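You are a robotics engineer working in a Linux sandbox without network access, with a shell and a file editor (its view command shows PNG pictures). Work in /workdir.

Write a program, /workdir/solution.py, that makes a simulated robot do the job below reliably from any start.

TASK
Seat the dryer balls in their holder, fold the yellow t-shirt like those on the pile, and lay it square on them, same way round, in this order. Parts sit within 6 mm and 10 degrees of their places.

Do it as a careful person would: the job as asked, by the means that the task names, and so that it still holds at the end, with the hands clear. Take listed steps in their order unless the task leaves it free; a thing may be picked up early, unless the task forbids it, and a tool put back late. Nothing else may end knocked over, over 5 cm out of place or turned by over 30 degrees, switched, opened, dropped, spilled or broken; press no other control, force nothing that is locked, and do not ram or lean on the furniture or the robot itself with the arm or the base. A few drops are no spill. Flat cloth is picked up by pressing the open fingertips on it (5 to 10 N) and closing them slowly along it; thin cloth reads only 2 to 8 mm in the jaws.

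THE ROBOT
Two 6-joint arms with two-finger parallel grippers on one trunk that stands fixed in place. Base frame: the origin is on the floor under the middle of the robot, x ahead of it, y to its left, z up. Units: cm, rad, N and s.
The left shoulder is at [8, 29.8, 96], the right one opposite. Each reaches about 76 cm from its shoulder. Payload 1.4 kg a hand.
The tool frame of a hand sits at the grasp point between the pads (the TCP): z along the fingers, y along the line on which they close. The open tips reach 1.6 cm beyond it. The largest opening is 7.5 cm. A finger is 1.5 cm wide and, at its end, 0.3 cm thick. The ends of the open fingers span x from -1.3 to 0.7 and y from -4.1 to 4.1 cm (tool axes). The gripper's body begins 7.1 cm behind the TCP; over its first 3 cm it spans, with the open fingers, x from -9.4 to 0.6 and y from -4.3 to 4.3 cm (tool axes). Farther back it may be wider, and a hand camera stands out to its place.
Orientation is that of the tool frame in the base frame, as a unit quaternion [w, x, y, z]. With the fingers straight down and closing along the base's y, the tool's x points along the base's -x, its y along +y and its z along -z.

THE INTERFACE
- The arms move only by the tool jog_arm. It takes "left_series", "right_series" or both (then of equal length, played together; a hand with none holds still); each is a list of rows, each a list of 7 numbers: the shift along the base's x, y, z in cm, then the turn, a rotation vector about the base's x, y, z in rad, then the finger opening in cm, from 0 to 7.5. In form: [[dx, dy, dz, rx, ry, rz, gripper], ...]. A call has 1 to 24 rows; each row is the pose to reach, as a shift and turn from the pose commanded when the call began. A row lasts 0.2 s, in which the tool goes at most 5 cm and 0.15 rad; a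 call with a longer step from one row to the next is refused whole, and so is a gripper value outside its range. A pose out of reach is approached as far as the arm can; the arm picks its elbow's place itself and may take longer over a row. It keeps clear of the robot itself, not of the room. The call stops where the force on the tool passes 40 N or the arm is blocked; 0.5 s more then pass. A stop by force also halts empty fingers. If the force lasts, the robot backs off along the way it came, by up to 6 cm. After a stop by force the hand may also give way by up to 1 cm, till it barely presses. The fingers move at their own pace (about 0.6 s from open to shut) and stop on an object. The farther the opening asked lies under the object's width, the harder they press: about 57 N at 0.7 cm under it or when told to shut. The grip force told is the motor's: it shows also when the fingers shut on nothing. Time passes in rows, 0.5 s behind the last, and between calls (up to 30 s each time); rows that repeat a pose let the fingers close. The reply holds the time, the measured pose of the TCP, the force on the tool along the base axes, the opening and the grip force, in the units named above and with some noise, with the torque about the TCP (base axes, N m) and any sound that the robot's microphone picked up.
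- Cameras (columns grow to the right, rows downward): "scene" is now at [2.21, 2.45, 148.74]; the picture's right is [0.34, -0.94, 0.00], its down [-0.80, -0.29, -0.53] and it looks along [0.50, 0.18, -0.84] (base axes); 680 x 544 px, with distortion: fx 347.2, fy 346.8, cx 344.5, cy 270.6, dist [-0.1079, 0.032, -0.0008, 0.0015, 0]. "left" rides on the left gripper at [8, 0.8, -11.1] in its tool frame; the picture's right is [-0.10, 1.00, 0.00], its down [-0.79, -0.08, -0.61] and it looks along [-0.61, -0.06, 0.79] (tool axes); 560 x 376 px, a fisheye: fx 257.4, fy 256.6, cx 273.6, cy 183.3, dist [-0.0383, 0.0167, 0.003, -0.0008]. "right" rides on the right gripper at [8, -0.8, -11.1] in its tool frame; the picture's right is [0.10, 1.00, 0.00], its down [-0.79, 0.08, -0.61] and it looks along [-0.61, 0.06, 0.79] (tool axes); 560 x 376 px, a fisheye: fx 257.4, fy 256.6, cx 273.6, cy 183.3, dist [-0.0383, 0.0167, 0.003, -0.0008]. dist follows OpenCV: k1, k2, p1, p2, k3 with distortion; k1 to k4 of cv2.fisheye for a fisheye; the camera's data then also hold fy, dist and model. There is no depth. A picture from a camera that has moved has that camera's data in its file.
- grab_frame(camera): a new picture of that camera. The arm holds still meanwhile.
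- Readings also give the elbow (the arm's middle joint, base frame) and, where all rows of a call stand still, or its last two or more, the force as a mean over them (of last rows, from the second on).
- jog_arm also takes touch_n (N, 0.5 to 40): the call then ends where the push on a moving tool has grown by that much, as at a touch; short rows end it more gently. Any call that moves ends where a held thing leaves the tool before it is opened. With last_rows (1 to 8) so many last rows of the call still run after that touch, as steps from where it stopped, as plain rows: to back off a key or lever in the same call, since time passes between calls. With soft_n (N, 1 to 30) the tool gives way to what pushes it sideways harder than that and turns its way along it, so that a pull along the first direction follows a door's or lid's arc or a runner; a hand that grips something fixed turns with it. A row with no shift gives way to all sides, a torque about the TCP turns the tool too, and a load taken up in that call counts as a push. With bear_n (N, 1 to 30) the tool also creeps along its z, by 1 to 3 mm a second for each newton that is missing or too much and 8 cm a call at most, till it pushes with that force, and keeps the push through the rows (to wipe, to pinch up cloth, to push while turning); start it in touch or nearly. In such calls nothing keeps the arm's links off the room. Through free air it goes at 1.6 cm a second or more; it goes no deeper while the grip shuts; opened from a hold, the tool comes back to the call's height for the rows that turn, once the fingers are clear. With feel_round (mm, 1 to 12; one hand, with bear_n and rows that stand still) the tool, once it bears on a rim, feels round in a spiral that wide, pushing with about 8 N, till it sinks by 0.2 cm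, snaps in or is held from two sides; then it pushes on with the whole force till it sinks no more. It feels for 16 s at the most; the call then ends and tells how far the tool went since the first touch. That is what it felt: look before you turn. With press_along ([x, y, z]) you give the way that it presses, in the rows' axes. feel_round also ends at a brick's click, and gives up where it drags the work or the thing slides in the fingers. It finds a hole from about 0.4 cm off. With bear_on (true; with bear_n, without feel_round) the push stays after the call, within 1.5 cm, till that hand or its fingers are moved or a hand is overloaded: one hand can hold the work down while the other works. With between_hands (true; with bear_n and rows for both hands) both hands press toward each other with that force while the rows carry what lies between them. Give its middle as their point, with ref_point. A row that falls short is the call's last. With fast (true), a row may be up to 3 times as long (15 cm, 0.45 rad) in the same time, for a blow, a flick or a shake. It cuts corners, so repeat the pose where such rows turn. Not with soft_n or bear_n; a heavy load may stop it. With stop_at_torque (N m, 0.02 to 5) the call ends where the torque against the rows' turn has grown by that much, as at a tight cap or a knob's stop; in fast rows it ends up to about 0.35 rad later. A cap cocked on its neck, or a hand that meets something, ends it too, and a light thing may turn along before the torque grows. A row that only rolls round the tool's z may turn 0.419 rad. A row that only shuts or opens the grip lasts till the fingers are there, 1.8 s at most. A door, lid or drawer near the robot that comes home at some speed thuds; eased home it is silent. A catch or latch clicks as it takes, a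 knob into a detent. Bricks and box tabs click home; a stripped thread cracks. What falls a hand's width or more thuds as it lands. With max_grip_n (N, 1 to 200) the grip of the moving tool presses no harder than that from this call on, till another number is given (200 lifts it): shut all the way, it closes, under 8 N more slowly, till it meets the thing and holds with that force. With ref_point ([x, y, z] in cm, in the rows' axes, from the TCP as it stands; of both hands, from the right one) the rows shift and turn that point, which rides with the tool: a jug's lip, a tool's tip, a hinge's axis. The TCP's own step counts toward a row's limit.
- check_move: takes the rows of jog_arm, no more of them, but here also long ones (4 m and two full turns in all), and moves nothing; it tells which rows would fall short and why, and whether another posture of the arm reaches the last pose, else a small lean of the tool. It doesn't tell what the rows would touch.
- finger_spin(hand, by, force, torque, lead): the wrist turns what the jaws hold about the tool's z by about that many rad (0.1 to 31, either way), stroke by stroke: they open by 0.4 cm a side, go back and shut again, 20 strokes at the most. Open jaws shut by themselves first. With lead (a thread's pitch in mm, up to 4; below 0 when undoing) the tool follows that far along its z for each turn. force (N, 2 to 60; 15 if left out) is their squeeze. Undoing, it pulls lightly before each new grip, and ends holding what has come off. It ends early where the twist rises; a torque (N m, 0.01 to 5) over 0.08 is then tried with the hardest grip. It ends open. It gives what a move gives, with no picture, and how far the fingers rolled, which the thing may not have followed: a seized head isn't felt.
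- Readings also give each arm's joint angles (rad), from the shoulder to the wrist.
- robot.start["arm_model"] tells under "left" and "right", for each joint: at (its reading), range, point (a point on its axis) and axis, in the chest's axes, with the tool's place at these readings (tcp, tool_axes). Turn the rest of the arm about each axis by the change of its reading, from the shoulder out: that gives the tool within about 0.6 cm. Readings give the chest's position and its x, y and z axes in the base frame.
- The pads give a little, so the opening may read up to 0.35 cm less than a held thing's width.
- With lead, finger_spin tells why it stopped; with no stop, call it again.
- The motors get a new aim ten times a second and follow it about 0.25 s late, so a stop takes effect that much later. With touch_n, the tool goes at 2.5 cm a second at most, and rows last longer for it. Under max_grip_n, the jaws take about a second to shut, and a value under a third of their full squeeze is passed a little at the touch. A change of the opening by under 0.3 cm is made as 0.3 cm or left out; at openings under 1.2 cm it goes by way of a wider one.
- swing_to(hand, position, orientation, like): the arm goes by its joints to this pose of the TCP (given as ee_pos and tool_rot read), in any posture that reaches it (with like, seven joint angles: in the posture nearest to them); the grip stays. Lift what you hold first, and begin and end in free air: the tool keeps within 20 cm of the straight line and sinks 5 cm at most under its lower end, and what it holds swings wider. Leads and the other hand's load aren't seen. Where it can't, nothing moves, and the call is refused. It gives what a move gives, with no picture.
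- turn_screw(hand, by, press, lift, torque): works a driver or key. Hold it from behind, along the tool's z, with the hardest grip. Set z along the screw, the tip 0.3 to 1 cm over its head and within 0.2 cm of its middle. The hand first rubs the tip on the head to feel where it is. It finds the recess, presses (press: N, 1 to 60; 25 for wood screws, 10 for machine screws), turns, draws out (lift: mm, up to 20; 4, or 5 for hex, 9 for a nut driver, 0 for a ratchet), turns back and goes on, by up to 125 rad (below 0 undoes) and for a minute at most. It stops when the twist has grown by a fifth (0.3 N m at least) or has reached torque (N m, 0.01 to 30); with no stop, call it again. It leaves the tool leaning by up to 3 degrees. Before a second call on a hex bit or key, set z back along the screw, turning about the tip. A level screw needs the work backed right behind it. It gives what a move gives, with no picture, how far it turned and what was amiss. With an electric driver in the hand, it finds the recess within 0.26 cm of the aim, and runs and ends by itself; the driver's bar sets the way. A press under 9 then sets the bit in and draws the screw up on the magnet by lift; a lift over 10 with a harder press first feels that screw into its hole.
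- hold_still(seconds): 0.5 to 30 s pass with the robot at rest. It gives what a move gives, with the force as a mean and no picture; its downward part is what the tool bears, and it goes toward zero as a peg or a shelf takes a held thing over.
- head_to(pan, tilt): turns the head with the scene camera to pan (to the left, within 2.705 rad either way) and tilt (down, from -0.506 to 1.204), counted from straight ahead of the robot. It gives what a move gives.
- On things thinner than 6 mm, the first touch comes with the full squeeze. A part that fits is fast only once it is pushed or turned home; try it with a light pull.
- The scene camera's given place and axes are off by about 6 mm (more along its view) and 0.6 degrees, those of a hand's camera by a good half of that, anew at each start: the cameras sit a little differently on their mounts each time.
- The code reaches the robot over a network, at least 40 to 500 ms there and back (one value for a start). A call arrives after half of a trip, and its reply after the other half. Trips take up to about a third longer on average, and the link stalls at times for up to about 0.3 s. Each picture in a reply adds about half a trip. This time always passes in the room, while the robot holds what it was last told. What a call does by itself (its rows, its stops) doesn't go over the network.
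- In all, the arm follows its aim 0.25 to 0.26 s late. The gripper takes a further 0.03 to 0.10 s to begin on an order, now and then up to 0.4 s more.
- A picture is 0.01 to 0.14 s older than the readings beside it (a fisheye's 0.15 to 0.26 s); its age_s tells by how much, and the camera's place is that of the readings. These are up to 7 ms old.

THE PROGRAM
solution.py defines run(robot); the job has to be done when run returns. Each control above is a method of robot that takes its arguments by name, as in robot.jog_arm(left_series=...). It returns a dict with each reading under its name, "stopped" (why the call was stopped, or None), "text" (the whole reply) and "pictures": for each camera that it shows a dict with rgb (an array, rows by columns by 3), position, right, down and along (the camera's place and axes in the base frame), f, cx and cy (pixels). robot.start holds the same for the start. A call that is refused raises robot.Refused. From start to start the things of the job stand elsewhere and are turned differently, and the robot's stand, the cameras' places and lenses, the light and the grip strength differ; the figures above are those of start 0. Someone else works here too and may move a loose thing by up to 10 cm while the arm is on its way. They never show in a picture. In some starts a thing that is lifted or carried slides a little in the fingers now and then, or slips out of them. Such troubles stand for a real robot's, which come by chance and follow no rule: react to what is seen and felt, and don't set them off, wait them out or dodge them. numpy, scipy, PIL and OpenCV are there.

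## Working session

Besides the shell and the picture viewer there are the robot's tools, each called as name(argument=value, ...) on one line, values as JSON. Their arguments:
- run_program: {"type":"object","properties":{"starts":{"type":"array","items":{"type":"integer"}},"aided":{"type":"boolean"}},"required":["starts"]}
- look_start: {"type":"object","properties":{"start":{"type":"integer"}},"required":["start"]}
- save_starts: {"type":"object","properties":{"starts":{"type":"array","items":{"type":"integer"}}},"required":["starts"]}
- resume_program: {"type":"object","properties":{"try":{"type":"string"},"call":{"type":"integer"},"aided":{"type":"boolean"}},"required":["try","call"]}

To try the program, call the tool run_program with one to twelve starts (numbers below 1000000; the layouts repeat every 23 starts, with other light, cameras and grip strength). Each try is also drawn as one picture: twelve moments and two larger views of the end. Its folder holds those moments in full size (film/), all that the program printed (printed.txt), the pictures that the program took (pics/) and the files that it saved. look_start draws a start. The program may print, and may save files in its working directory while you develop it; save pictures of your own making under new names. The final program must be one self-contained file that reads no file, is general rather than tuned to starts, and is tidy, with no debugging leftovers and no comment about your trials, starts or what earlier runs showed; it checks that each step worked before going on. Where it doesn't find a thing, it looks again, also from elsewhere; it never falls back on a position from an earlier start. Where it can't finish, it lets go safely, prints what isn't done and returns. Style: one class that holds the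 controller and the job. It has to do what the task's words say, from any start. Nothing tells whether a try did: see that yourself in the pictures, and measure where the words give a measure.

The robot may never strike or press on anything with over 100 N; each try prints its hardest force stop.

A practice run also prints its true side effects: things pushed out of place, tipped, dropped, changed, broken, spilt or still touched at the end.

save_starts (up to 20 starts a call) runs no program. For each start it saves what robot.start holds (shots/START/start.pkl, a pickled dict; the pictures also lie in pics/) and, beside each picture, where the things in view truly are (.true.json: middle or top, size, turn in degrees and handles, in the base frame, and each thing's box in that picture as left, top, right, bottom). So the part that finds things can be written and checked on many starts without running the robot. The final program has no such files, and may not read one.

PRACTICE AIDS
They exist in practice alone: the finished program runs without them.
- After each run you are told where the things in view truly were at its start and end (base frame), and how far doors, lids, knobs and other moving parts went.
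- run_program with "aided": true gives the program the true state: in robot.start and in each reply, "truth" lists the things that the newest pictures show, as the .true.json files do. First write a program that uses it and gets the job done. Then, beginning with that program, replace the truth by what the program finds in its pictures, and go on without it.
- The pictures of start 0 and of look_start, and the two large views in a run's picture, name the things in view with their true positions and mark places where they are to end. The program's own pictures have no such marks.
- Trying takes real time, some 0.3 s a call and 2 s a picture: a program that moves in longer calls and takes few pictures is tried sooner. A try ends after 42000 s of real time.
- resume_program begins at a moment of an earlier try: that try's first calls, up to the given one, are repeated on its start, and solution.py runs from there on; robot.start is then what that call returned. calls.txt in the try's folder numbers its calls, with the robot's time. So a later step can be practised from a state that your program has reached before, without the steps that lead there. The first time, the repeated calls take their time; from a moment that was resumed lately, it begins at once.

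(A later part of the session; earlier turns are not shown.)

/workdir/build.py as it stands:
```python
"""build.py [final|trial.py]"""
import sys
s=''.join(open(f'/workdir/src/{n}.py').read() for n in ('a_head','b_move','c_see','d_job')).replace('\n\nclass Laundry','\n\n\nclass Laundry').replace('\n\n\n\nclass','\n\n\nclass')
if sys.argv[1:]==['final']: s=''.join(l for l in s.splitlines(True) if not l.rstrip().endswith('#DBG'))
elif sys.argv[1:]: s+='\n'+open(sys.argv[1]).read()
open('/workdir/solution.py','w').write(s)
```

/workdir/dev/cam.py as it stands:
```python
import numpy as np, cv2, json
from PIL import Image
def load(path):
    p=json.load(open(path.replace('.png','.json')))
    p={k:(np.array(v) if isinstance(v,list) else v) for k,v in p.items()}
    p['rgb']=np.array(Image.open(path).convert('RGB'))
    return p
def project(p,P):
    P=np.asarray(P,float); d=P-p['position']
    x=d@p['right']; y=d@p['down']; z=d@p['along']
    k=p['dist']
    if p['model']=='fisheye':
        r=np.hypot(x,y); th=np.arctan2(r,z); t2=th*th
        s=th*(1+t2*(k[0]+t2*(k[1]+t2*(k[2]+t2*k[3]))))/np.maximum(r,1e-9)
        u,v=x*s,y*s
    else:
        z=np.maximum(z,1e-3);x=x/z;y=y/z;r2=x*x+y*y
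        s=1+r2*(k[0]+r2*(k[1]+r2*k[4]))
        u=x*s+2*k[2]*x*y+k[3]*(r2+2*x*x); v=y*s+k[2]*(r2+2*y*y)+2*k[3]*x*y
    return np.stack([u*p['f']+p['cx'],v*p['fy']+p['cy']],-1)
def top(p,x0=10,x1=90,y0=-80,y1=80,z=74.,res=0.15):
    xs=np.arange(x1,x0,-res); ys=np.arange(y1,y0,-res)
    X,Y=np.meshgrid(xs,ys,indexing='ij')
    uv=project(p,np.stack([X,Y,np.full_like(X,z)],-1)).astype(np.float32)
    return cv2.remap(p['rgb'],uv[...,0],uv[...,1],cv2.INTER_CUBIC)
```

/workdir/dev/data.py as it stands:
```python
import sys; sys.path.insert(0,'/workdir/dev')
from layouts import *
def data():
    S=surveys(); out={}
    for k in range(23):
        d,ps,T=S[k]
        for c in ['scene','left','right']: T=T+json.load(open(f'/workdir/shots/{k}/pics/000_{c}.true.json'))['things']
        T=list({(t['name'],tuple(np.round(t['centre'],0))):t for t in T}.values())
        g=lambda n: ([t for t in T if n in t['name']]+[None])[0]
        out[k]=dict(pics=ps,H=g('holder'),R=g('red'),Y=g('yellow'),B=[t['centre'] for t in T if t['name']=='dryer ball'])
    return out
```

```bash
cd /workdir; wc -l src/*.py solution.py; cat src/a_head.py; cat src/b_move.py
```

```text
   274 src/a_head.py
   330 src/b_move.py
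   335 src/c_see.py
   466 src/d_job.py
  1406 solution.py
  2811 total
"""Seat the dryer balls, fold the yellow t-shirt and lay it on the pile.

Lengths are in cm and angles in degrees. Things are located with the scene camera; just before a
hand takes or sets down something, its own camera tells how far its readings are off at that place.
A hand's position is that of the middle of its fingertips.
"""
import itertools
from types import SimpleNamespace
import os, time, builtins  #DBG

import cv2
import numpy as np
from scipy import ndimage
from scipy.spatial import cKDTree
from scipy.spatial.transform import Rotation as Rot

HANDS = ('left', 'right')
SIDE = {'left': 1, 'right': -1}
OTHER = {'left': 'right', 'right': 'left'}
UP = np.array([0., 0., 1.])
TIP = np.array([-0.3, 0., 1.6])  # middle of the fingertips, tool axes
DOWN = Rot.from_matrix(np.diag([-1., 1., -1.]))
# Outer corners of the gripper's body and of its camera, from the fingertips.
BULK = np.array([[10, 0, -11.5], [-9.1, 4.3, -8.7], [-9.1, -4.3, -8.7], [0.9, 4.3, -8.7], [0.9, -4.3, -8.7]])
# Spheres round a hand that must keep off the trunk's upper corner and the upper arm.
HAND_SPHERES = np.array([[-2.8, 0, -3], [8.5, 0, -13.4], [-4.4, 0, -8.1]])
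HAND_RADII, TRUNK_CORNER, UPPER_ARM = (7.9, 4.2, 9.5), (14.3, 41, 84.3), (10.3, 30)
# Radii round the points that posture gives along an arm, which must keep off the other arm's.
ARM_RADII = np.array([8.2, 5.9, 4.8, 5.6, 4, 6.8, 5, 1.5, 3.9])
JOINT_RANGES = np.array([[-2.58, 3.01], [-1.53, 2.05], [0.035, 3.05],
                         [-1.535, 1.535], [0.035, 3.10], [-2.059, 2.059]])
HEAD_TILT = 0.95
# How far below a touch to aim for a press of some 6 N, by the distance from the shoulder.
PRESS_DEPTH = ((32, 46, 58, 63), (0.9, 1.3, 2.1, 2.6))

TABLE, TABLE_DEPTH = 74.0, 52.0
BALL_RADIUS, BALL_Z, SEATED_Z = 2.42, TABLE + 2.35, TABLE + 2.9
HOLDER_HALF, HOLDER_TOP = (10.0, 3.6), TABLE + 2.1
CUPS, CUP_RADIUS = np.array([[-6.4, 0], [0, 0], [6.4, 0]]), 2.55
BALL_GRIP, BALL_TO_TIP = 4.0, np.array([0, 0, 0.9])
PILE_TOP = TABLE + 4.1
# Half the outline of a folded shirt, from the collar round to the fold.
FOLDED_OUTLINE = [(8.9, 0), (9.3, 4.4), (8.3, 6), (7.2, 8), (5.8, 8.7), (2, 8.6), (-3, 8.2),
                  (-7.8, 8.2), (-8.8, 6.8), (-9.4, 3), (-9.6, 0)]
# A spread shirt's outline without the sleeve: along the hem and one side, and from shoulder to neck.
BODY_OUTLINE = [(0, -7), (0, 13.5), (20, 14)], [(32.5, 13), (37.3, 5), (36.3, 2), (36.3, -2), (37.3, -5)]
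SHIRT_WIDTH, SHIRT_LENGTH, SHIRT_AREA = 28.0, 37.5, 1095.0
FOLD_LINE = 8.6  # from the shirt's middle to a side's fold
DRAWBAR = 11.0  # from the hand to where a half-lifted folded shirt drags
np.set_printoptions(precision=1, suppress=True, linewidth=170)  #DBG
_log = open('log.txt', 'a') if '_start' in os.getcwd() else None  #DBG
START = int(os.getcwd().split('_start')[1]) if '_start' in os.getcwd() else 0  #DBG
def note(*a): builtins.print(*[round(float(x), 2) if isinstance(x, (float, np.floating)) else x for x in a], file=_log, flush=True)  #DBG


def vec(*values):
    return np.array(values, float)


def at(point, z):
    return vec(point[0], point[1], z)


def level(points, z):
    """Points of the plane, raised to the height z."""
    return np.concatenate([points, np.broadcast_to(z, points.shape[:-1])[..., None]], -1)


def norm(v):
    return np.linalg.norm(v, axis=-1)


def unit(v):
    return v / np.maximum(norm(v), 1e-9)[..., None]


def perp(u):
    return vec(-u[1], u[0])


def heading(u):
    return np.degrees(np.arctan2(u[1], u[0]))


def toward(angle):
    return vec(np.cos(np.radians(angle)), np.sin(np.radians(angle)))


def wrap(angle):
    return (angle + 180) % 360 - 180


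def grid(half, step):
    """Offsets that fill a square, one a row."""
    line = np.arange(-half, half + step / 2, step)
    return np.stack(np.meshgrid(line, line), -1).reshape(-1, 2)


def placed(points, centre, yaw):
    """Points given along and across a thing, in the base frame."""
    u = toward(yaw)
    return centre + np.asarray(points, float) @ np.array([u, perp(u)])


def along_line(corners):
    """Points about 1 cm apart along a line of corners, and the direction of the line at each."""
    points, directions = [], []
    for a, b in zip(np.array(corners, float), np.array(corners[1:], float)):
        count = int(np.ceil(norm(b - a)))
        points += [a + (b - a) * (k + 0.5) / count for k in range(count)]
        directions += [unit(b - a)] * count
    return np.array(points), np.array(directions)


def arc(start, end, height, angles):
    """Places between start and end, with their heights, on a bow that is flatter than a circle."""
    middle, radius = (start + end) / 2, (start - end) / 2
    return [(middle + radius * toward(t)[0], 0.8 + height * abs(radius) * toward(t)[1]) for t in angles]


def about_z(angle):
    return Rot.from_euler('z', angle, degrees=True)


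def leaning(tilt, direction):
    """The turn that swings a hanging tool's tips out in the given direction."""
    return Rot.from_rotvec(at(-perp(toward(direction)), 0) * np.radians(tilt))


def orient(yaw, tilt=0.0):
    """Fingers down, closing across the direction yaw and tilted out along it."""
    return leaning(tilt, yaw) * about_z(yaw) * DOWN


def tilt_of(rot):
    return np.degrees(np.arccos(np.clip(-rot.apply(UP)[2], -1, 1)))


def shoulder(hand):
    return vec(6, 30 * SIDE[hand], 96)


def azimuth(hand, point):
    return heading(point[:2] - shoulder(hand)[:2])


def distance(hand, points):
    return norm(points[..., :2] - shoulder(hand)[:2])


def posture(hand, tip, rot):
    """The arm's margin to its limits (below zero: out of reach) and points along its body."""
    upper, fore = 26.4, 25.224
    axes, side, origin = rot.as_matrix(), SIDE[hand], shoulder(hand)
    wrist = tip - axes @ (TIP + vec(4.4, 0, 16.63)) - origin
    out = unit(at(wrist, 0))
    across, z = at(perp(out), 0), axes[:, 2]
    pitch = np.arctan2(-z[2], z @ out)
    pitch += 2 * np.pi * (pitch < -2.0)
    radius, height = wrist @ out - 2 - 7.4 * np.cos(pitch), wrist[2] + 7.4 * np.sin(pitch)
    span = np.hypot(radius, height)
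    if span > upper + fore - 0.05:
        return -1, None
    bend = np.arccos(np.clip((span ** 2 - upper ** 2 - fore ** 2) / (2 * upper * fore), -1, 1))
    lift = np.arctan2(radius, height) - np.arctan2(fore * np.sin(bend), upper + fore * np.cos(bend))
    zero = np.cross(across, UP * np.sin(pitch) - out * np.cos(pitch))
    joints = vec(-side * np.arctan2(out[1], out[0]), lift, bend + 0.2402,
                 pitch - lift - bend - 0.2402 + np.pi / 2,
                 np.pi / 2 + side * np.arcsin(np.clip(z @ across, -1, 1)),
                 -side * np.arctan2(np.cross(zero, -axes[:, 0]) @ z, -zero @ axes[:, 0]))
    margin = min(np.min(joints - JOINT_RANGES[:, 0]), np.min(JOINT_RANGES[:, 1] - joints),
                 (upper + fore - span) / 25)
    elbow = origin + out * (2 + upper * np.sin(lift)) + UP * upper * np.cos(lift)
    forearm = origin + out * (2 + radius) + UP * height - elbow
    body = [elbow + forearm * k for k in (0, 0.25, 0.5, 0.75, 1)]
    body += [tip + axes @ k for k in ([-4.5, 0, -17.5], [-3, 0, -10], [8, 0, -12], [0, 0, -3])]
    return margin, np.array(body)


def trunk_gap(tip, rot):
    """How far a hand stays from the robot's trunk and upper arms."""
    centres = abs(tip + rot.apply(HAND_SPHERES))
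    gaps = np.minimum(norm(np.maximum(centres - TRUNK_CORNER, 0)), norm(centres[:, :2] - UPPER_ARM))
    return np.min(gaps - HAND_RADII)


def within_reach(hand, tip, rot):
    """The orientation, tilted away from the shoulder as little as reach needs; else None."""
    best, found = 0.03, None
    for tilt in range(0, 110, 3):
        tilted = leaning(tilt, azimuth(hand, tip)) * rot
        margin = posture(hand, tip, tilted)[0]
        if margin > 0.1:
            return tilted
        if margin > best + 0.004:
            best, found = margin, tilted
    return found


def towing_path(start, first, goal, last, allowed):
    """Points and headings for a hand that tows a thing, turning it from heading first to last.

    The thing's tail follows a curve, as wide as the points that are allowed to the hand permit.
    """
    t = np.linspace(0, 1, 400)[:, None]
    begin, end = start - DRAWBAR * toward(first), goal - DRAWBAR * toward(last)
    for bend in np.array([0.4, 0.32, 0.24, 0.17, 0.1, 0.05]) * norm(end - begin):
        tail = ((1 - t) ** 3 * begin + 3 * t * (1 - t) ** 2 * (begin + 0.2 * norm(end - begin) * toward(first))
                + 3 * t * t * (1 - t) * (end - bend * toward(last)) + t ** 3 * end)
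        ahead = unit(np.gradient(tail, axis=0))
        points = tail + DRAWBAR * ahead
        if allowed(points).all():
            break
    gone = np.r_[0, np.cumsum(norm(np.diff(points, axis=0)))]
    picks = np.searchsorted(gone, np.linspace(0, gone[-1] - 1e-6, 11))
    note('  tow bend', bend, 'ok', allowed(points).all(), 'len', gone[-1], 'max x', points[:, 0].max(), 'r', distance('right', points).max())  #DBG
    return points[picks], heading(ahead[picks].T), gone[picks]


def project(picture, points):
    """Pixel positions of points in the base frame."""
    rays = np.asarray(points, float) - picture['position']
    x, y, z = (rays @ picture[axis] for axis in ('right', 'down', 'along'))
    k = picture['dist']
    if picture['model'] == 'fisheye':
        radius = np.maximum(np.hypot(x, y), 1e-9)
        angle = np.arctan2(radius, z)
        scale = angle * np.polyval([k[3], k[2], k[1], k[0], 1], angle ** 2) / radius
        u, v = x * scale, y * scale
    else:
        x, y = x / np.maximum(z, 1e-3), y / np.maximum(z, 1e-3)
        r2 = x * x + y * y
        scale = np.polyval([k[4], k[1], k[0], 1], r2)
        u = x * scale + 2 * k[2] * x * y + k[3] * (r2 + 2 * x * x)
        v = y * scale + k[2] * (r2 + 2 * y * y) + 2 * k[3] * x * y
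    return np.stack([u * picture['f'] + picture['cx'], v * picture['fy'] + picture['cy']], -1)


def sample(picture, layer, points):
    """What a layer of the picture holds where the points appear; NaN outside the picture."""
    pixels = project(picture, points)
    flat = pixels.reshape(-1, 2).astype(np.float32)
    padded = np.resize(flat, (len(flat) // 1000 + 1, 1000, 2))
    values = cv2.remap(picture[layer], padded, None, cv2.INTER_LINEAR, borderValue=(np.nan,) * 4)
    depth = picture[layer].shape[2:]
    return values.reshape(-1, *depth)[:len(flat)].reshape(*pixels.shape[:-1], *depth)


def develop(picture, hidden=None):
    """Adds colour layers, taken relative to the table's grey so that the light drops out."""
    log = np.log(cv2.GaussianBlur(picture['rgb'].astype(np.float32), (0, 0), 0.6) + 6)
    colour = np.dstack([log[..., 0] - log[..., 1], log[..., 1] - log[..., 2], log[..., 1]])
    grey = (abs(colour[..., 0] - 0.05) < 0.2) & (abs(colour[..., 1] - 0.1) < 0.25)
    if grey.any():
        grey &= colour[..., 2] >= np.percentile(colour[..., 2][grey], 60)
        colour -= np.median(colour[grey], 0)
    red, yellow, _ = np.moveaxis(colour, -1, 0)
    layers = {
        'colour': colour,
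        'yellow': (yellow > 0.4) & (red < 0.65 * yellow) & (red > -0.1),
        'wood': np.clip((red - 0.06) / 0.16, 0, 1) * (yellow < 1.5 * red) * (yellow > 0.35 * red),
        'red': np.clip((red - 0.15) / 0.4, 0, 1) * (yellow < 0.4 * red)}
    for name, layer in layers.items():
        layers[name] = layer.astype(np.float32)
        if hidden is not None:
            layers[name][hidden] = np.nan
    return {**picture, **layers}


def from_above(picture, layer, low, high, z, step):
    """A layer redrawn as seen from above on the level z, and the place of each of its cells."""
    xy = np.stack(np.meshgrid(np.arange(low[0], high[0], step), np.arange(low[1], high[1], step),
                              indexing='ij'), -1)
    return sample(picture, layer, level(xy, z)), xy

class LaundryJob:
    """The robot's controller and the job it does."""

    def __init__(self, robot):
        self.robot, self.now = robot, robot.start
        self.aim = {hand: (self.tip(hand), self.rot(hand), min(self.opening(hand), 7.5)) for hand in HANDS}
        self.sag = {hand: np.zeros(3) for hand in HANDS}  # reading less command
        self.shift = {}  # for each hand: reading less place in the scene picture
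        self.wide = set()  # hands that rest far out to the side
        self.obstacles = np.empty((0, 3))
        self.scene = self.edge = self.holder = self.pile = self.shirt = self.lane = self.hem = self.front = None
        self.t0 = time.time()  #DBG

    # ------------------------------------------------------------------ moving

    def rot(self, hand):
        return Rot.from_quat(np.roll(self.now[hand + '_tool_rot'], -1))

    def tip(self, hand):
        return self.now[hand + '_ee_pos'] + self.rot(hand).apply(TIP)

    def opening(self, hand):
        return self.now[hand + '_opening']

    def shift_of(self, hand):
        """The hand's known offset from the scene picture, or else the other hand's."""
        return self.shift.get(hand, next(iter(self.shift.values()), np.zeros(2)))

    def learn_shift(self, hand, seen):
        self.shift[hand] = 0.4 * self.shift.get(hand, seen) + 0.6 * seen

    def series(self, poses):
        """The rows of jog_arm for each hand's poses."""
        rows = {hand + '_series': [] for hand in poses}
        for hand, path in poses.items():
            origin, turn = self.aim[hand][0] - self.aim[hand][1].apply(TIP), np.zeros(3)
            for tip, rot, grip in path:
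                short = (rot * self.aim[hand][1].inv()).as_rotvec()
                turn = min(short, short - 2 * np.pi * unit(short), key=lambda way: norm(way - turn))
                rows[hand + '_series'].append(np.r_[tip - rot.apply(TIP) - origin, turn, grip].tolist())
        return rows

    def steps(self, paths, speed):
        """The way points, cut into steps that fit a row and keep the hands in time."""
        poses = {hand: [self.aim[hand]] for hand in paths}
        for stage in zip(*paths.values()):
            legs, count = {}, 1
            for hand, (tip, rot, grip, *pace) in zip(paths, stage):
                start = poses[hand][-1]
                way = np.zeros(3) if tip is None else tip - self.sag[hand] - start[0]
                turn = np.zeros(3) if rot is None else (rot * start[1].inv()).as_rotvec()
                legs[hand] = start, way, turn, start[2] if grip is None else grip
                count = max(count, int(np.ceil(max(norm(way) / min(speed, *pace, 4.7), norm(turn) / 0.14))))
            for hand, (start, way, turn, grip) in legs.items():
                poses[hand] += [(start[0] + way * k, Rot.from_rotvec(turn * k) * start[1], grip)
                                for k in np.arange(1, count + 1) / count]
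        return {hand: path[1:] for hand, path in poses.items()}

    def move(self, paths, speed=4.7, free=True):
< truncated lines 342-366 >
...g[hand] = self.tip(hand) - tip
            if (self.rot(hand) * rot.inv()).magnitude() > 0.1:
                note('  ROT OFF', hand, (self.rot(hand) * rot.inv()).magnitude())  #DBG
                self.aim[hand] = (tip, self.rot(hand), grip)
        return True

    @staticmethod
    def pose(hand, tip, rot, opening=None, *speed):
        """A way point that is tilted further where reach needs it, and clear of the trunk."""
        tilted = within_reach(hand, tip, rot) if posture(hand, tip, rot)[0] < 0.03 else None
        rot = rot if tilted is None else tilted
        return (tip + vec(max(0, 1.3 - trunk_gap(tip, rot)), 0, 0), rot, opening, *speed)

    def travel(self, hand, tip, rot, opening=None, start=None):
        """Way points round the shoulder to a pose in the air, which keep the wrist off its stop."""
        first, last = (vec(azimuth(hand, point), distance(hand, point), point[2],
                           *(about_z(-azimuth(hand, point)) * turned * DOWN.inv()).as_rotvec())
                       for point, turned, *_ in (start or self.aim[hand], (tip, rot)))
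        points = []
        for angle, radius, z, *turn in first + np.outer([1 / 3, 2 / 3], last - first):
            between = at(shoulder(hand)[:2] + max(radius, 24) * toward(angle), max(z, min(max(first[2], last[2]), 90)))
            points.append(self.pose(hand, between, about_z(angle) * Rot.from_rotvec(turn) * DOWN))
        return points + [self.pose(hand, tip, rot, opening)]

    def park(self, *hands):
        """Lifts the hands and takes them out of the scene camera's way; one by one if they meet."""
        for group in [hands] + [[hand] for hand in hands * 2]:
            paths = {}
            for hand in group:
                rest = vec(12, 48 * SIDE[hand], 100) if hand in self.wide else vec(19, 42 * SIDE[hand], 100)
                if norm(self.tip(hand) - rest) > 4:
                    lifted = self.pose(hand, at(self.tip(hand), max(self.tip(hand)[2], 86)), self.aim[hand][1])
                    paths[hand] = [lifted] + self.travel(hand, rest, orient(azimuth(hand, rest), 9), start=lifted)
            if paths:
                if group is not hands: note('  PARK AGAIN', group, self.tip(group[0]))  #DBG
                self.move(paths)

    def room(self, points):
        """How far the points lie from the holder and the pile."""
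        return cKDTree(self.obstacles[:, :2]).query(points)[0]

    def headroom(self, tip, rot):
        """How far the gripper's body and camera stay above the table and what stands on it."""
        corners = tip + rot.apply(BULK)
        near = norm(corners[:, None, :2] - self.obstacles[:, :2]) < 3
        return np.min(corners[:, 2] - np.max(near * self.obstacles[:, 2], axis=1, initial=TABLE))

    def clear_pose(self, hand, tip, rot, *speed):
        """A way point that is in reach, raised where the gripper's bulk needs it."""
        rise = max(0, 1.2 - self.headroom(*self.pose(hand, tip, rot)[:2]))
        return self.pose(hand, tip + rise * UP, rot, None, *speed)

    def stances(self, hand, tips, yaw, turns, span):
        """Ways to hold a hand along the tips, each as cost, orientations and points on the arm.

        tips[1] is where it takes hold; turns tells how the held thing has turned at each tip.
        """
        found = []
        tilts = (0, 10, 20, 28, 36, 43) + (50,) * bool(tips[1][2] > TABLE + 2)
        for swing, tilt in itertools.product(range(-span, span + 1, 15), tilts):
            first = orient(yaw + swing, tilt)
            if posture(hand, tips[1], first)[0] < 0.04 or trunk_gap(tips[1], first) < 1:
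                continue
            rots = [first if k == 1 else within_reach(hand, tip, turn * first)
                    for k, (tip, turn) in enumerate(zip(tips, turns))]
            if all(rot is not None for rot in rots):
                margins, bodies = zip(*(posture(hand, *pose) for pose in zip(tips, rots)))
                low = np.maximum(0, 1.2 - vec(*map(self.headroom, tips, rots)))
                cost = abs(swing) + (0.04 if tips[1][2] < TABLE + 1 else 0.01) * tilt ** 2
                cost += 300 * max(0, 0.1 - min(margins)) + 40 * low[1] + 12 * low.max()
                found.append((cost, rots, np.array(bodies)))
        return found

    def choose_stance(self, tips, yaws, turns, span):
        """The best orientations along each hand's tips that are in reach and keep the arms apart."""
        ranked = []
        for choice in itertools.product(*(self.stances(h, tips[h], yaws[h], turns, span) for h in tips)):
            apart = norm(choice[0][2][:, :, None] - choice[-1][2][:, None]) - ARM_RADII[:, None] - ARM_RADII
            gap = apart.min() if len(choice) == 2 else 99
            ranked.append((sum(stance[0] for stance in choice) + 15 * max(0, 4.5 - gap), gap, choice))
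        narrowest = -1
        for cost, gap, choice in sorted(ranked, key=lambda entry: entry[0]):
            if gap < narrowest:
                continue
            rots = {hand: stance[1] for hand, stance in zip(tips, choice)}
            ways = {h: self.travel(h, tips[h][0], rots[h][0])
                    + [self.pose(h, *pose) for pose in zip(tips[h][1:], rots[h][1:])] for h in tips}
            rows = self.series({h: [(*pose[:2], 4) for pose in way] for h, way in ways.items()})
            verdict = self.robot.check_move(**rows)['text']
            if 'short' not in verdict:
                note('  stance', [(round(heading(-r[1].apply([1, 0, 0]))), round(tilt_of(r[1])), round(tilt_of(r[-2]))) for r in rots.values()], 'gap', gap, 'cost', cost)  #DBG
                return rots
            note('   refused, gap', gap, 'cost', cost, verdict[:300])  #DBG
            narrowest = gap + 0.5 if len(choice) == 2 else 0
        note('  NO STANCE', [t[1] for t in tips.values()])  #DBG
        return None

    # ------------------------------------------------------------------ handling cloth

    def plan(self, routes, yaws, turns, span):
        """Each hand's tips and orientations along its route, with a pose in the air at either end."""
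        tips = {hand: np.array([route[0] + 8 * UP, *route, route[-1] + 7 * UP]) + at(self.shift_of(hand), 0)
                for hand, route in routes.items()}
        turns = turns or [Rot.identity()] * len(routes[next(iter(routes))])
        return tips, self.choose_stance(tips, yaws, [turns[0], *turns, turns[-1]], span)

    def touch_down(self, hands, tips, rots, width):
        """Takes the open hands to their first spots and down, until each lags behind: it touches.

        Returns where they were sent last, or None if they did not get there.
        """
        tilts = {hand: tilt_of(rots[hand][1]) for hand in hands}
        self.move({hand: self.travel(hand, tips[hand][0], rots[hand][0], width)
                   + [(tips[hand][1] + (3 + 0.03 * tilts[hand]) * UP, rots[hand][1], width, 3.5)]
                   for hand in hands})
        if max(norm(self.tip(hand) - tips[hand][1] - 3 * UP) for hand in hands) > 4:
            note('  NOT THERE', [self.tip(h) for h in hands])  #DBG
            return None
        targets = {hand: tips[hand][1] + (0.03 * tilts[hand] - 0.6) * UP for hand in hands}
        self.move({hand: [(target + 1.4 * UP, None, None, 1.5), (target, None, None, 0.7)]
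                   for hand, target in targets.items()}, free=False)
        for _ in range(4):
            hovering = [hand for hand in targets if self.tip(hand)[2] - targets[hand][2] < 0.5]
            if not hovering:
                break
            targets.update({hand: targets[hand] - 0.8 * UP for hand in hovering})
            self.move({hand: [(targets[hand], None, None, 0.7)] for hand in hovering}, free=False)
        return targets

    def slide(self, spots, yaws, way, turn=0.0, z=TABLE, width=4.0):
        """Presses the open fingertips on the cloth at the spots, and slides and turns it on the level z."""
        tips, rots = self.plan({hand: [at(spot, z), at(spot + way, z)] for hand, spot in spots.items()},
                               yaws, [about_z(0), about_z(turn)], 30)
        note('SLIDE', spots, way, turn)  #DBG
        if rots and self.touch_down(spots, tips, rots, width):
            note('  touched', [(self.tip(h), self.now[h + '_contact_force']) for h in spots])  #DBG
            paths, goals, aims = {}, {hand: self.tip(hand) + at(way, 0) for hand in spots}, {}
            for hand, goal in goals.items():
                first, last = 0.8 * np.interp(distance(hand, tips[hand][1:3]), *PRESS_DEPTH)
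                aims[hand] = goal - last * UP
                paths[hand] = [(self.tip(hand) - first * UP, None, None, 0.7), (aims[hand], rots[hand][2], None, 1.2)]
            for _ in range(3):
                self.move(paths, free=False)
                lags = {hand: at(goal - self.tip(hand), 0) for hand, goal in goals.items()}
                note('  slid', lags, [(self.now[h + '_contact_force'], round(self.tip(h)[2], 1)) for h in spots])  #DBG
                if max(map(norm, lags.values())) < 0.6:
                    break
                aims = {hand: aims[hand] + np.clip(lags[hand], -2, 2) for hand in spots}
                paths = {hand: [(aim, None, None, 1.2)] for hand, aim in aims.items()}
            self.move({hand: [(goal + 0.3 * UP, None, None, 1), (goal + 2 * UP, None, None, 1.5),
                              (goal + 7 * UP, rots[hand][3], None)] for hand, goal in goals.items()})
        self.park(*spots)

    def pinch(self, spots, tips, rots, width, firmer=0.0):
        """Presses the open fingertips on the cloth at the spots and closes them along it.

        Returns by how much each hand had to be moved from its planned tip to get there.
        """
        targets = self.touch_down(spots, tips, rots, width)
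        if targets is None:
            return {}
        paths, offsets = {}, {}
        for hand, spot in spots.items():
            seen, tilt = self.seen_shift(hand), tilt_of(rots[hand][1])
            if seen is not None and tilt < 15:
                self.learn_shift(hand, seen)
            shift, out = self.shift_of(hand), unit(rots[hand][1].apply(UP)[:2])
            if seen is not None:  # the lower the camera is, the less it tells of distance
                shift = seen - np.interp(tilt, (25, 40), (0, 1)) * ((seen - shift) @ out) * out
            goal = spot[:2] + shift + 0.6 * min(1, tilt / 20) * out
            offsets[hand] = at(goal - tips[hand][1][:2], 0)
            skid = 0.015 * tilt * toward(azimuth(hand, goal))
            touch = at(targets[hand][:2] + goal - skid - self.tip(hand)[:2], self.tip(hand)[2])
            note('  touch', hand, self.tip(hand), 'target', targets[hand], 'goal', goal, self.now[hand + '_contact_force'])  #DBG
            pressed = touch - (np.interp(distance(hand, goal), *PRESS_DEPTH) + firmer) * UP
            paths[hand] = [(at(targets[hand], touch[2] + 1.2), None, None), (touch + 1.2 * UP, None, None, 1),
                           (touch + 0.4 * UP, None, None), (pressed + 0.3 * UP, None, None, 0.8)]
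            closing = [gap for gap in width - 0.8 * np.arange(1, 4) if gap > 1.2] + [0, 0, 0]
            paths[hand] += [(pressed - 0.2 * (k % 2) * UP, None, gap) for k, gap in enumerate(closing)]
        self.move(paths, free=False)
        for hand in spots: note('  closed', hand, self.now['t'], self.tip(hand), self.now[hand + '_contact_force'], self.opening(hand))  #DBG
        return offsets

    def holds_cloth(self, hands):
        return all(self.aim[hand][2] == 0 and 0.08 < self.opening(hand) < 2.5 for hand in hands)

    def rolled(self, rot, spot, angle):
        """The orientation rolled so that the outer finger stands lower, and no edge slips under it."""
        closing = unit(rot.apply((0, 1, 0))[:2])
        inward = max(closing, -closing, key=lambda way: self.depth_in_shirt(spot + 1.5 * way[None])[0])
        return leaning(angle, heading(inward)) * rot

    def take_hold(self, spots, tips, rots, width, roll=0):
        """Pinches the cloth at the spots; deeper in it, firmer and more rolled where that fails.

        Returns each hand's poses along the rest of its tips, or None if the cloth was not caught.
        """
        offsets, missed = {}, spots
        for again in (0, 1):
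            grips = {hand: (rots[hand][0], self.rolled(rots[hand][1], spot, roll + 6 * again))
                     for hand, spot in missed.items()}
            offsets.update(self.pinch(missed, tips, grips, width, 0.5 * again))
            missed = {hand: self.inside(spot, self.depth_in_shirt(spot[None])[0] + 0.6)
                      for hand, spot in spots.items() if not self.holds_cloth([hand])}
            if not missed:
                return {hand: list(zip(tips[hand][2:-1] + offsets[hand], rots[hand][2:-1])) for hand in spots}
            if again or not offsets:
                break
            self.move({hand: [(self.tip(hand) + 3 * UP, None, None, 1.5)] for hand in missed})
        self.release(spots)
        return None

    def grasp(self, routes, yaws, turns=None, width=3.5, span=30, roll=0):
        """Takes hold of the cloth at the start of each hand's route; returns what take_hold does."""
        tips, rots = self.plan(routes, yaws, turns, span)
        spots = {hand: route[0][:2] for hand, route in routes.items()}
        return rots and self.take_hold(spots, tips, rots, width, roll)

    def draw(self, poses, first, last, speed, offset=(0, 0)):
        """Takes the cloth through a slice of the poses, moved by the offset; tells if it is still held."""
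        paths = {hand: [self.clear_pose(hand, tip + at(offset, 0), rot) for tip, rot in path[first:last]]
                 for hand, path in poses.items()}
        for path in paths.values() if last is None else ():
            path[-1] += (0.7 * speed,)
        held = self.move(paths, speed, free=False) and self.holds_cloth(poses)
        note('  drawn', held, self.now['t'], [(self.tip(h), self.opening(h), self.now[h + '_contact_force']) for h in poses])  #DBG
        return held

    def release(self, hands, away=(0, 0), apart=0.0, brush=False):
        """Lets go of the cloth and parks the hands, which first move that way and apart.

        With brush they do so before they rise, and so unroll the end that they held.
        """
        paths = {}
        for hand in hands:
            tip, rot = self.aim[hand][0] + self.sag[hand], self.aim[hand][1]
            tip[2] = max(tip[2], self.tip(hand)[2] - 0.2)
            aside = vec(away[0], away[1] + SIDE[hand] * apart, 0)
            if brush:
                paths[hand] = [(tip, None, 2.0)] * 3 + [self.clear_pose(hand, tip + aside, rot, 1.5)]
            else:
                paths[hand] = [(tip + 0.2 * k * UP, None, 3.0) for k in (1, 2, 3)]
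            paths[hand] += [self.clear_pose(hand, tip + rise * UP + aside, rot, pace)
                            for rise, pace in ((2, 2), (7, 3.5))]
        self.move(paths)
        self.park(*hands)
```

```bash
cd /workdir; cat dev/mock2.py; cat dev/mockall.sh
```

```text
"""kinematic stand-in: mock2.py layouts..."""
import pickle,numpy as np,sys,os,builtins,time
sys.path.insert(0,'/workdir/dev')
from data import data
from cam import load
from scipy.spatial.transform import Rotation as Rot
D=data()
class Refused(Exception): pass
def turned(path,c,c1,a=0):
    p=load('/workdir/runs/'+path+'_scene.png'); R=Rot.from_euler('z',a,degrees=True)
    p['position']=R.apply(p['position']-[*c,0])+[*c1,0]
    for k in('right','down','along'): p[k]=R.apply(p[k])
    return p
class Mock:
    Refused=Refused
    def __init__(s,st,g):
        s.start=pickle.load(open(f'/workdir/shots/{st}/start.pkl','rb')); s.n={k:v for k,v in s.start.items()}; s.g=g; s.st=st; s.tag=''; s.cmd={h:np.array(s.n[h+'_ee_pos']) for h in('left','right')}
    def check_move(s,**kw): return {'text':'every row is in reach'}
    def jog_arm(s,**kw):
        n=dict(s.n); g=s.g
        for h in('left','right'):
            rows=kw.get(h+'_series')
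            if not rows: continue
            assert len(rows)<=24
            p=s.cmd[h];q=n[h+'_tool_rot'];R=Rot.from_quat([*q[1:],q[0]]); pr=np.zeros(7); bad=[]; low=[]
            for r in np.array(rows):
                assert np.linalg.norm(r[:3]-pr[:3])<=5 and (Rot.from_rotvec(r[3:6])*Rot.from_rotvec(pr[3:6]).inv()).magnitude()<=.15 and 0<=r[6]<=7.5,(r,pr,s.tag)
                pr=r; Q=Rot.from_rotvec(r[3:6])*R; tip=p+r[:3]+Q.apply(g['TIP']); m=g['posture'](h,tip,Q)
                if g['trunk_gap'](tip,Q)<0.5: bad.append((np.round(tip),round(g['trunk_gap'](tip,Q),1),'TRUNK'))
                if m[0]<0.0: bad.append((np.round(tip),round(m[0],2)))
                t=tip.copy(); t[2]=max(t[2],74.3); low.append(s.job.headroom(t,Q))
            if bad: print('  UNREACH',s.tag,h,len(bad),min(bad,key=lambda b:b[1]))
            if min(low)<0.8: print('  LOW',s.tag,h,round(min(low),1))
            q=Q.as_quat(); s.cmd[h]=p+pr[:3]; n[h+'_ee_pos']=list(p+pr[:3]+[0,0,max(0,74.3-tip[2])]); n[h+'_tool_rot']=[q[3],*q[:3]]; n[h+'_opening']=4.6 if pr[6]==4.0 and s.tag=='balls' else max(pr[6],.3); N=len(rows)
        n['t']=round(n['t']+N*.2+.7,1); n['stopped']=None; s.n=n; return n
    def head_to(s,**kw): return s.n
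    def grab_frame(s,camera):
        P=dict(s.start['pictures']); j=s.job; t=s.tag; to=(j.hem,j.lane)
        P['scene']={'turn_heap':lambda:turned('016_start85/pics/042',(44,-4),(j.front+12,j.lane)),
          'shake_out_heap':lambda:turned('016_start85/pics/054',(63,0),(j.front+32,j.lane)),'hang_by_sleeves':lambda:turned('030_start255/pics/200',(56.4,-11),(max(j.edge-.5,26)+21.5,j.lane)),
          'hang_by_hem':lambda:turned('018_start85/pics/078',(66.2,-3.3),to),'fold_sideleft':lambda:turned('018_start85/pics/094',(66.2,-3.3),to),
          'fold_cornerleft':lambda:turned('018_start85/pics/094',(66.2,-3.3),to),'fold_sideright':lambda:turned('015_start85/pics/106',(66.5,-3.3),to),
          'fold_cornerright':lambda:turned('015_start85/pics/106',(66.5,-3.3),to),'fold_in_half':lambda:turned('030_start255/pics/271',(59.5,-13.5),(max(57,j.edge+23),j.lane)) if s.n['left_opening']==3 else turned('015_start85/pics/106',(66.5,-3.3),to),
          'drag_onto_pile':lambda:turned('021_start85/pics/142',(47.6,-49.7),j.pile.centre,j.pile.yaw+40)}.get(t,lambda:D[s.st]['pics'][0])()
        return {'pictures':P}
for st in map(int,sys.argv[1:]):
    g={}; exec(open('/workdir/solution.py').read(),g)
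    if not os.environ.get('V'): g['note']=lambda *a: print(' ',m.tag,*[round(float(x),1) if isinstance(x,float) else x for x in a]) if a[0] in('FAILED','SLIDE','  NOT THERE','  NO STANCE','LANE','CORNER') or a[0]=='  stance' and (a[-1]>75 or a[-3]<2.5 or 'half' in m.tag) else None
    g['START']=int(os.environ.get('ST',0))
    print('==',st); m=Mock(st,g); J=g['LaundryJob']; j=m.job=J(m)
    for name in 'turn_heap shake_out_heap hang_by_sleeves hang_by_hem fold_side fold_in_half drag_onto_pile'.split():
        def w(*a,f=getattr(j,name),name=name,**k):
            m.tag=name+(('left' if m.tag=='hang_by_hem' else 'right') if name in('fold_side',) else ''); r=f(*a,**k)
            if name=='shake_out_heap': m.tag=name
            return r
        setattr(j,name,w)
    se=j.side_edge
    j.side_edge=lambda f,h,lo,hi: 8 if (lo,hi) in((1,6),(22,33)) else se(f,h,lo,hi)
    def sl(spots,yaws,way,*a,f=j.slide):
        f(spots,yaws,way,*a); j.hem+=way[0]; j.lane+=way[1]
    j.slide=sl
    def balls():
        j.survey(); m.tag='balls'; j.ball_in_view=lambda p,place: place; j.holder_in_view=lambda p: j.holder; B=j.find_loose_balls()
        for k,b in enumerate(B):
            j.find_loose_balls=lambda:[b]
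            j.fetch_ball(); j.seat_ball(k); j.park('left','right')
        m.tag=''; j.survey=lambda:(j.park('left','right'),j.look())
    j.seat_balls=balls; t=time.time()
    j.run(); print(m.n['t'],'cpu',round(time.time()-t))
cd /workdir; python3 build.py; (python3 dev/mock2.py 0 1 2 3 4 5 6 7 8 9 10 11 > /tmp/m1 2>&1 &  python3 dev/mock2.py 12 13 14 15 16 17 18 19 20 21 22 > /tmp/m2 2>&1; wait); cat /tmp/m1 /tmp/m2 | sed 's/np.float64//g; s/array//g; s/  */ /g' | cut -c1-150 | grep -v -E '^Done|cpu' | tr '\n' ';' | sed 's/==/\n/g'
```

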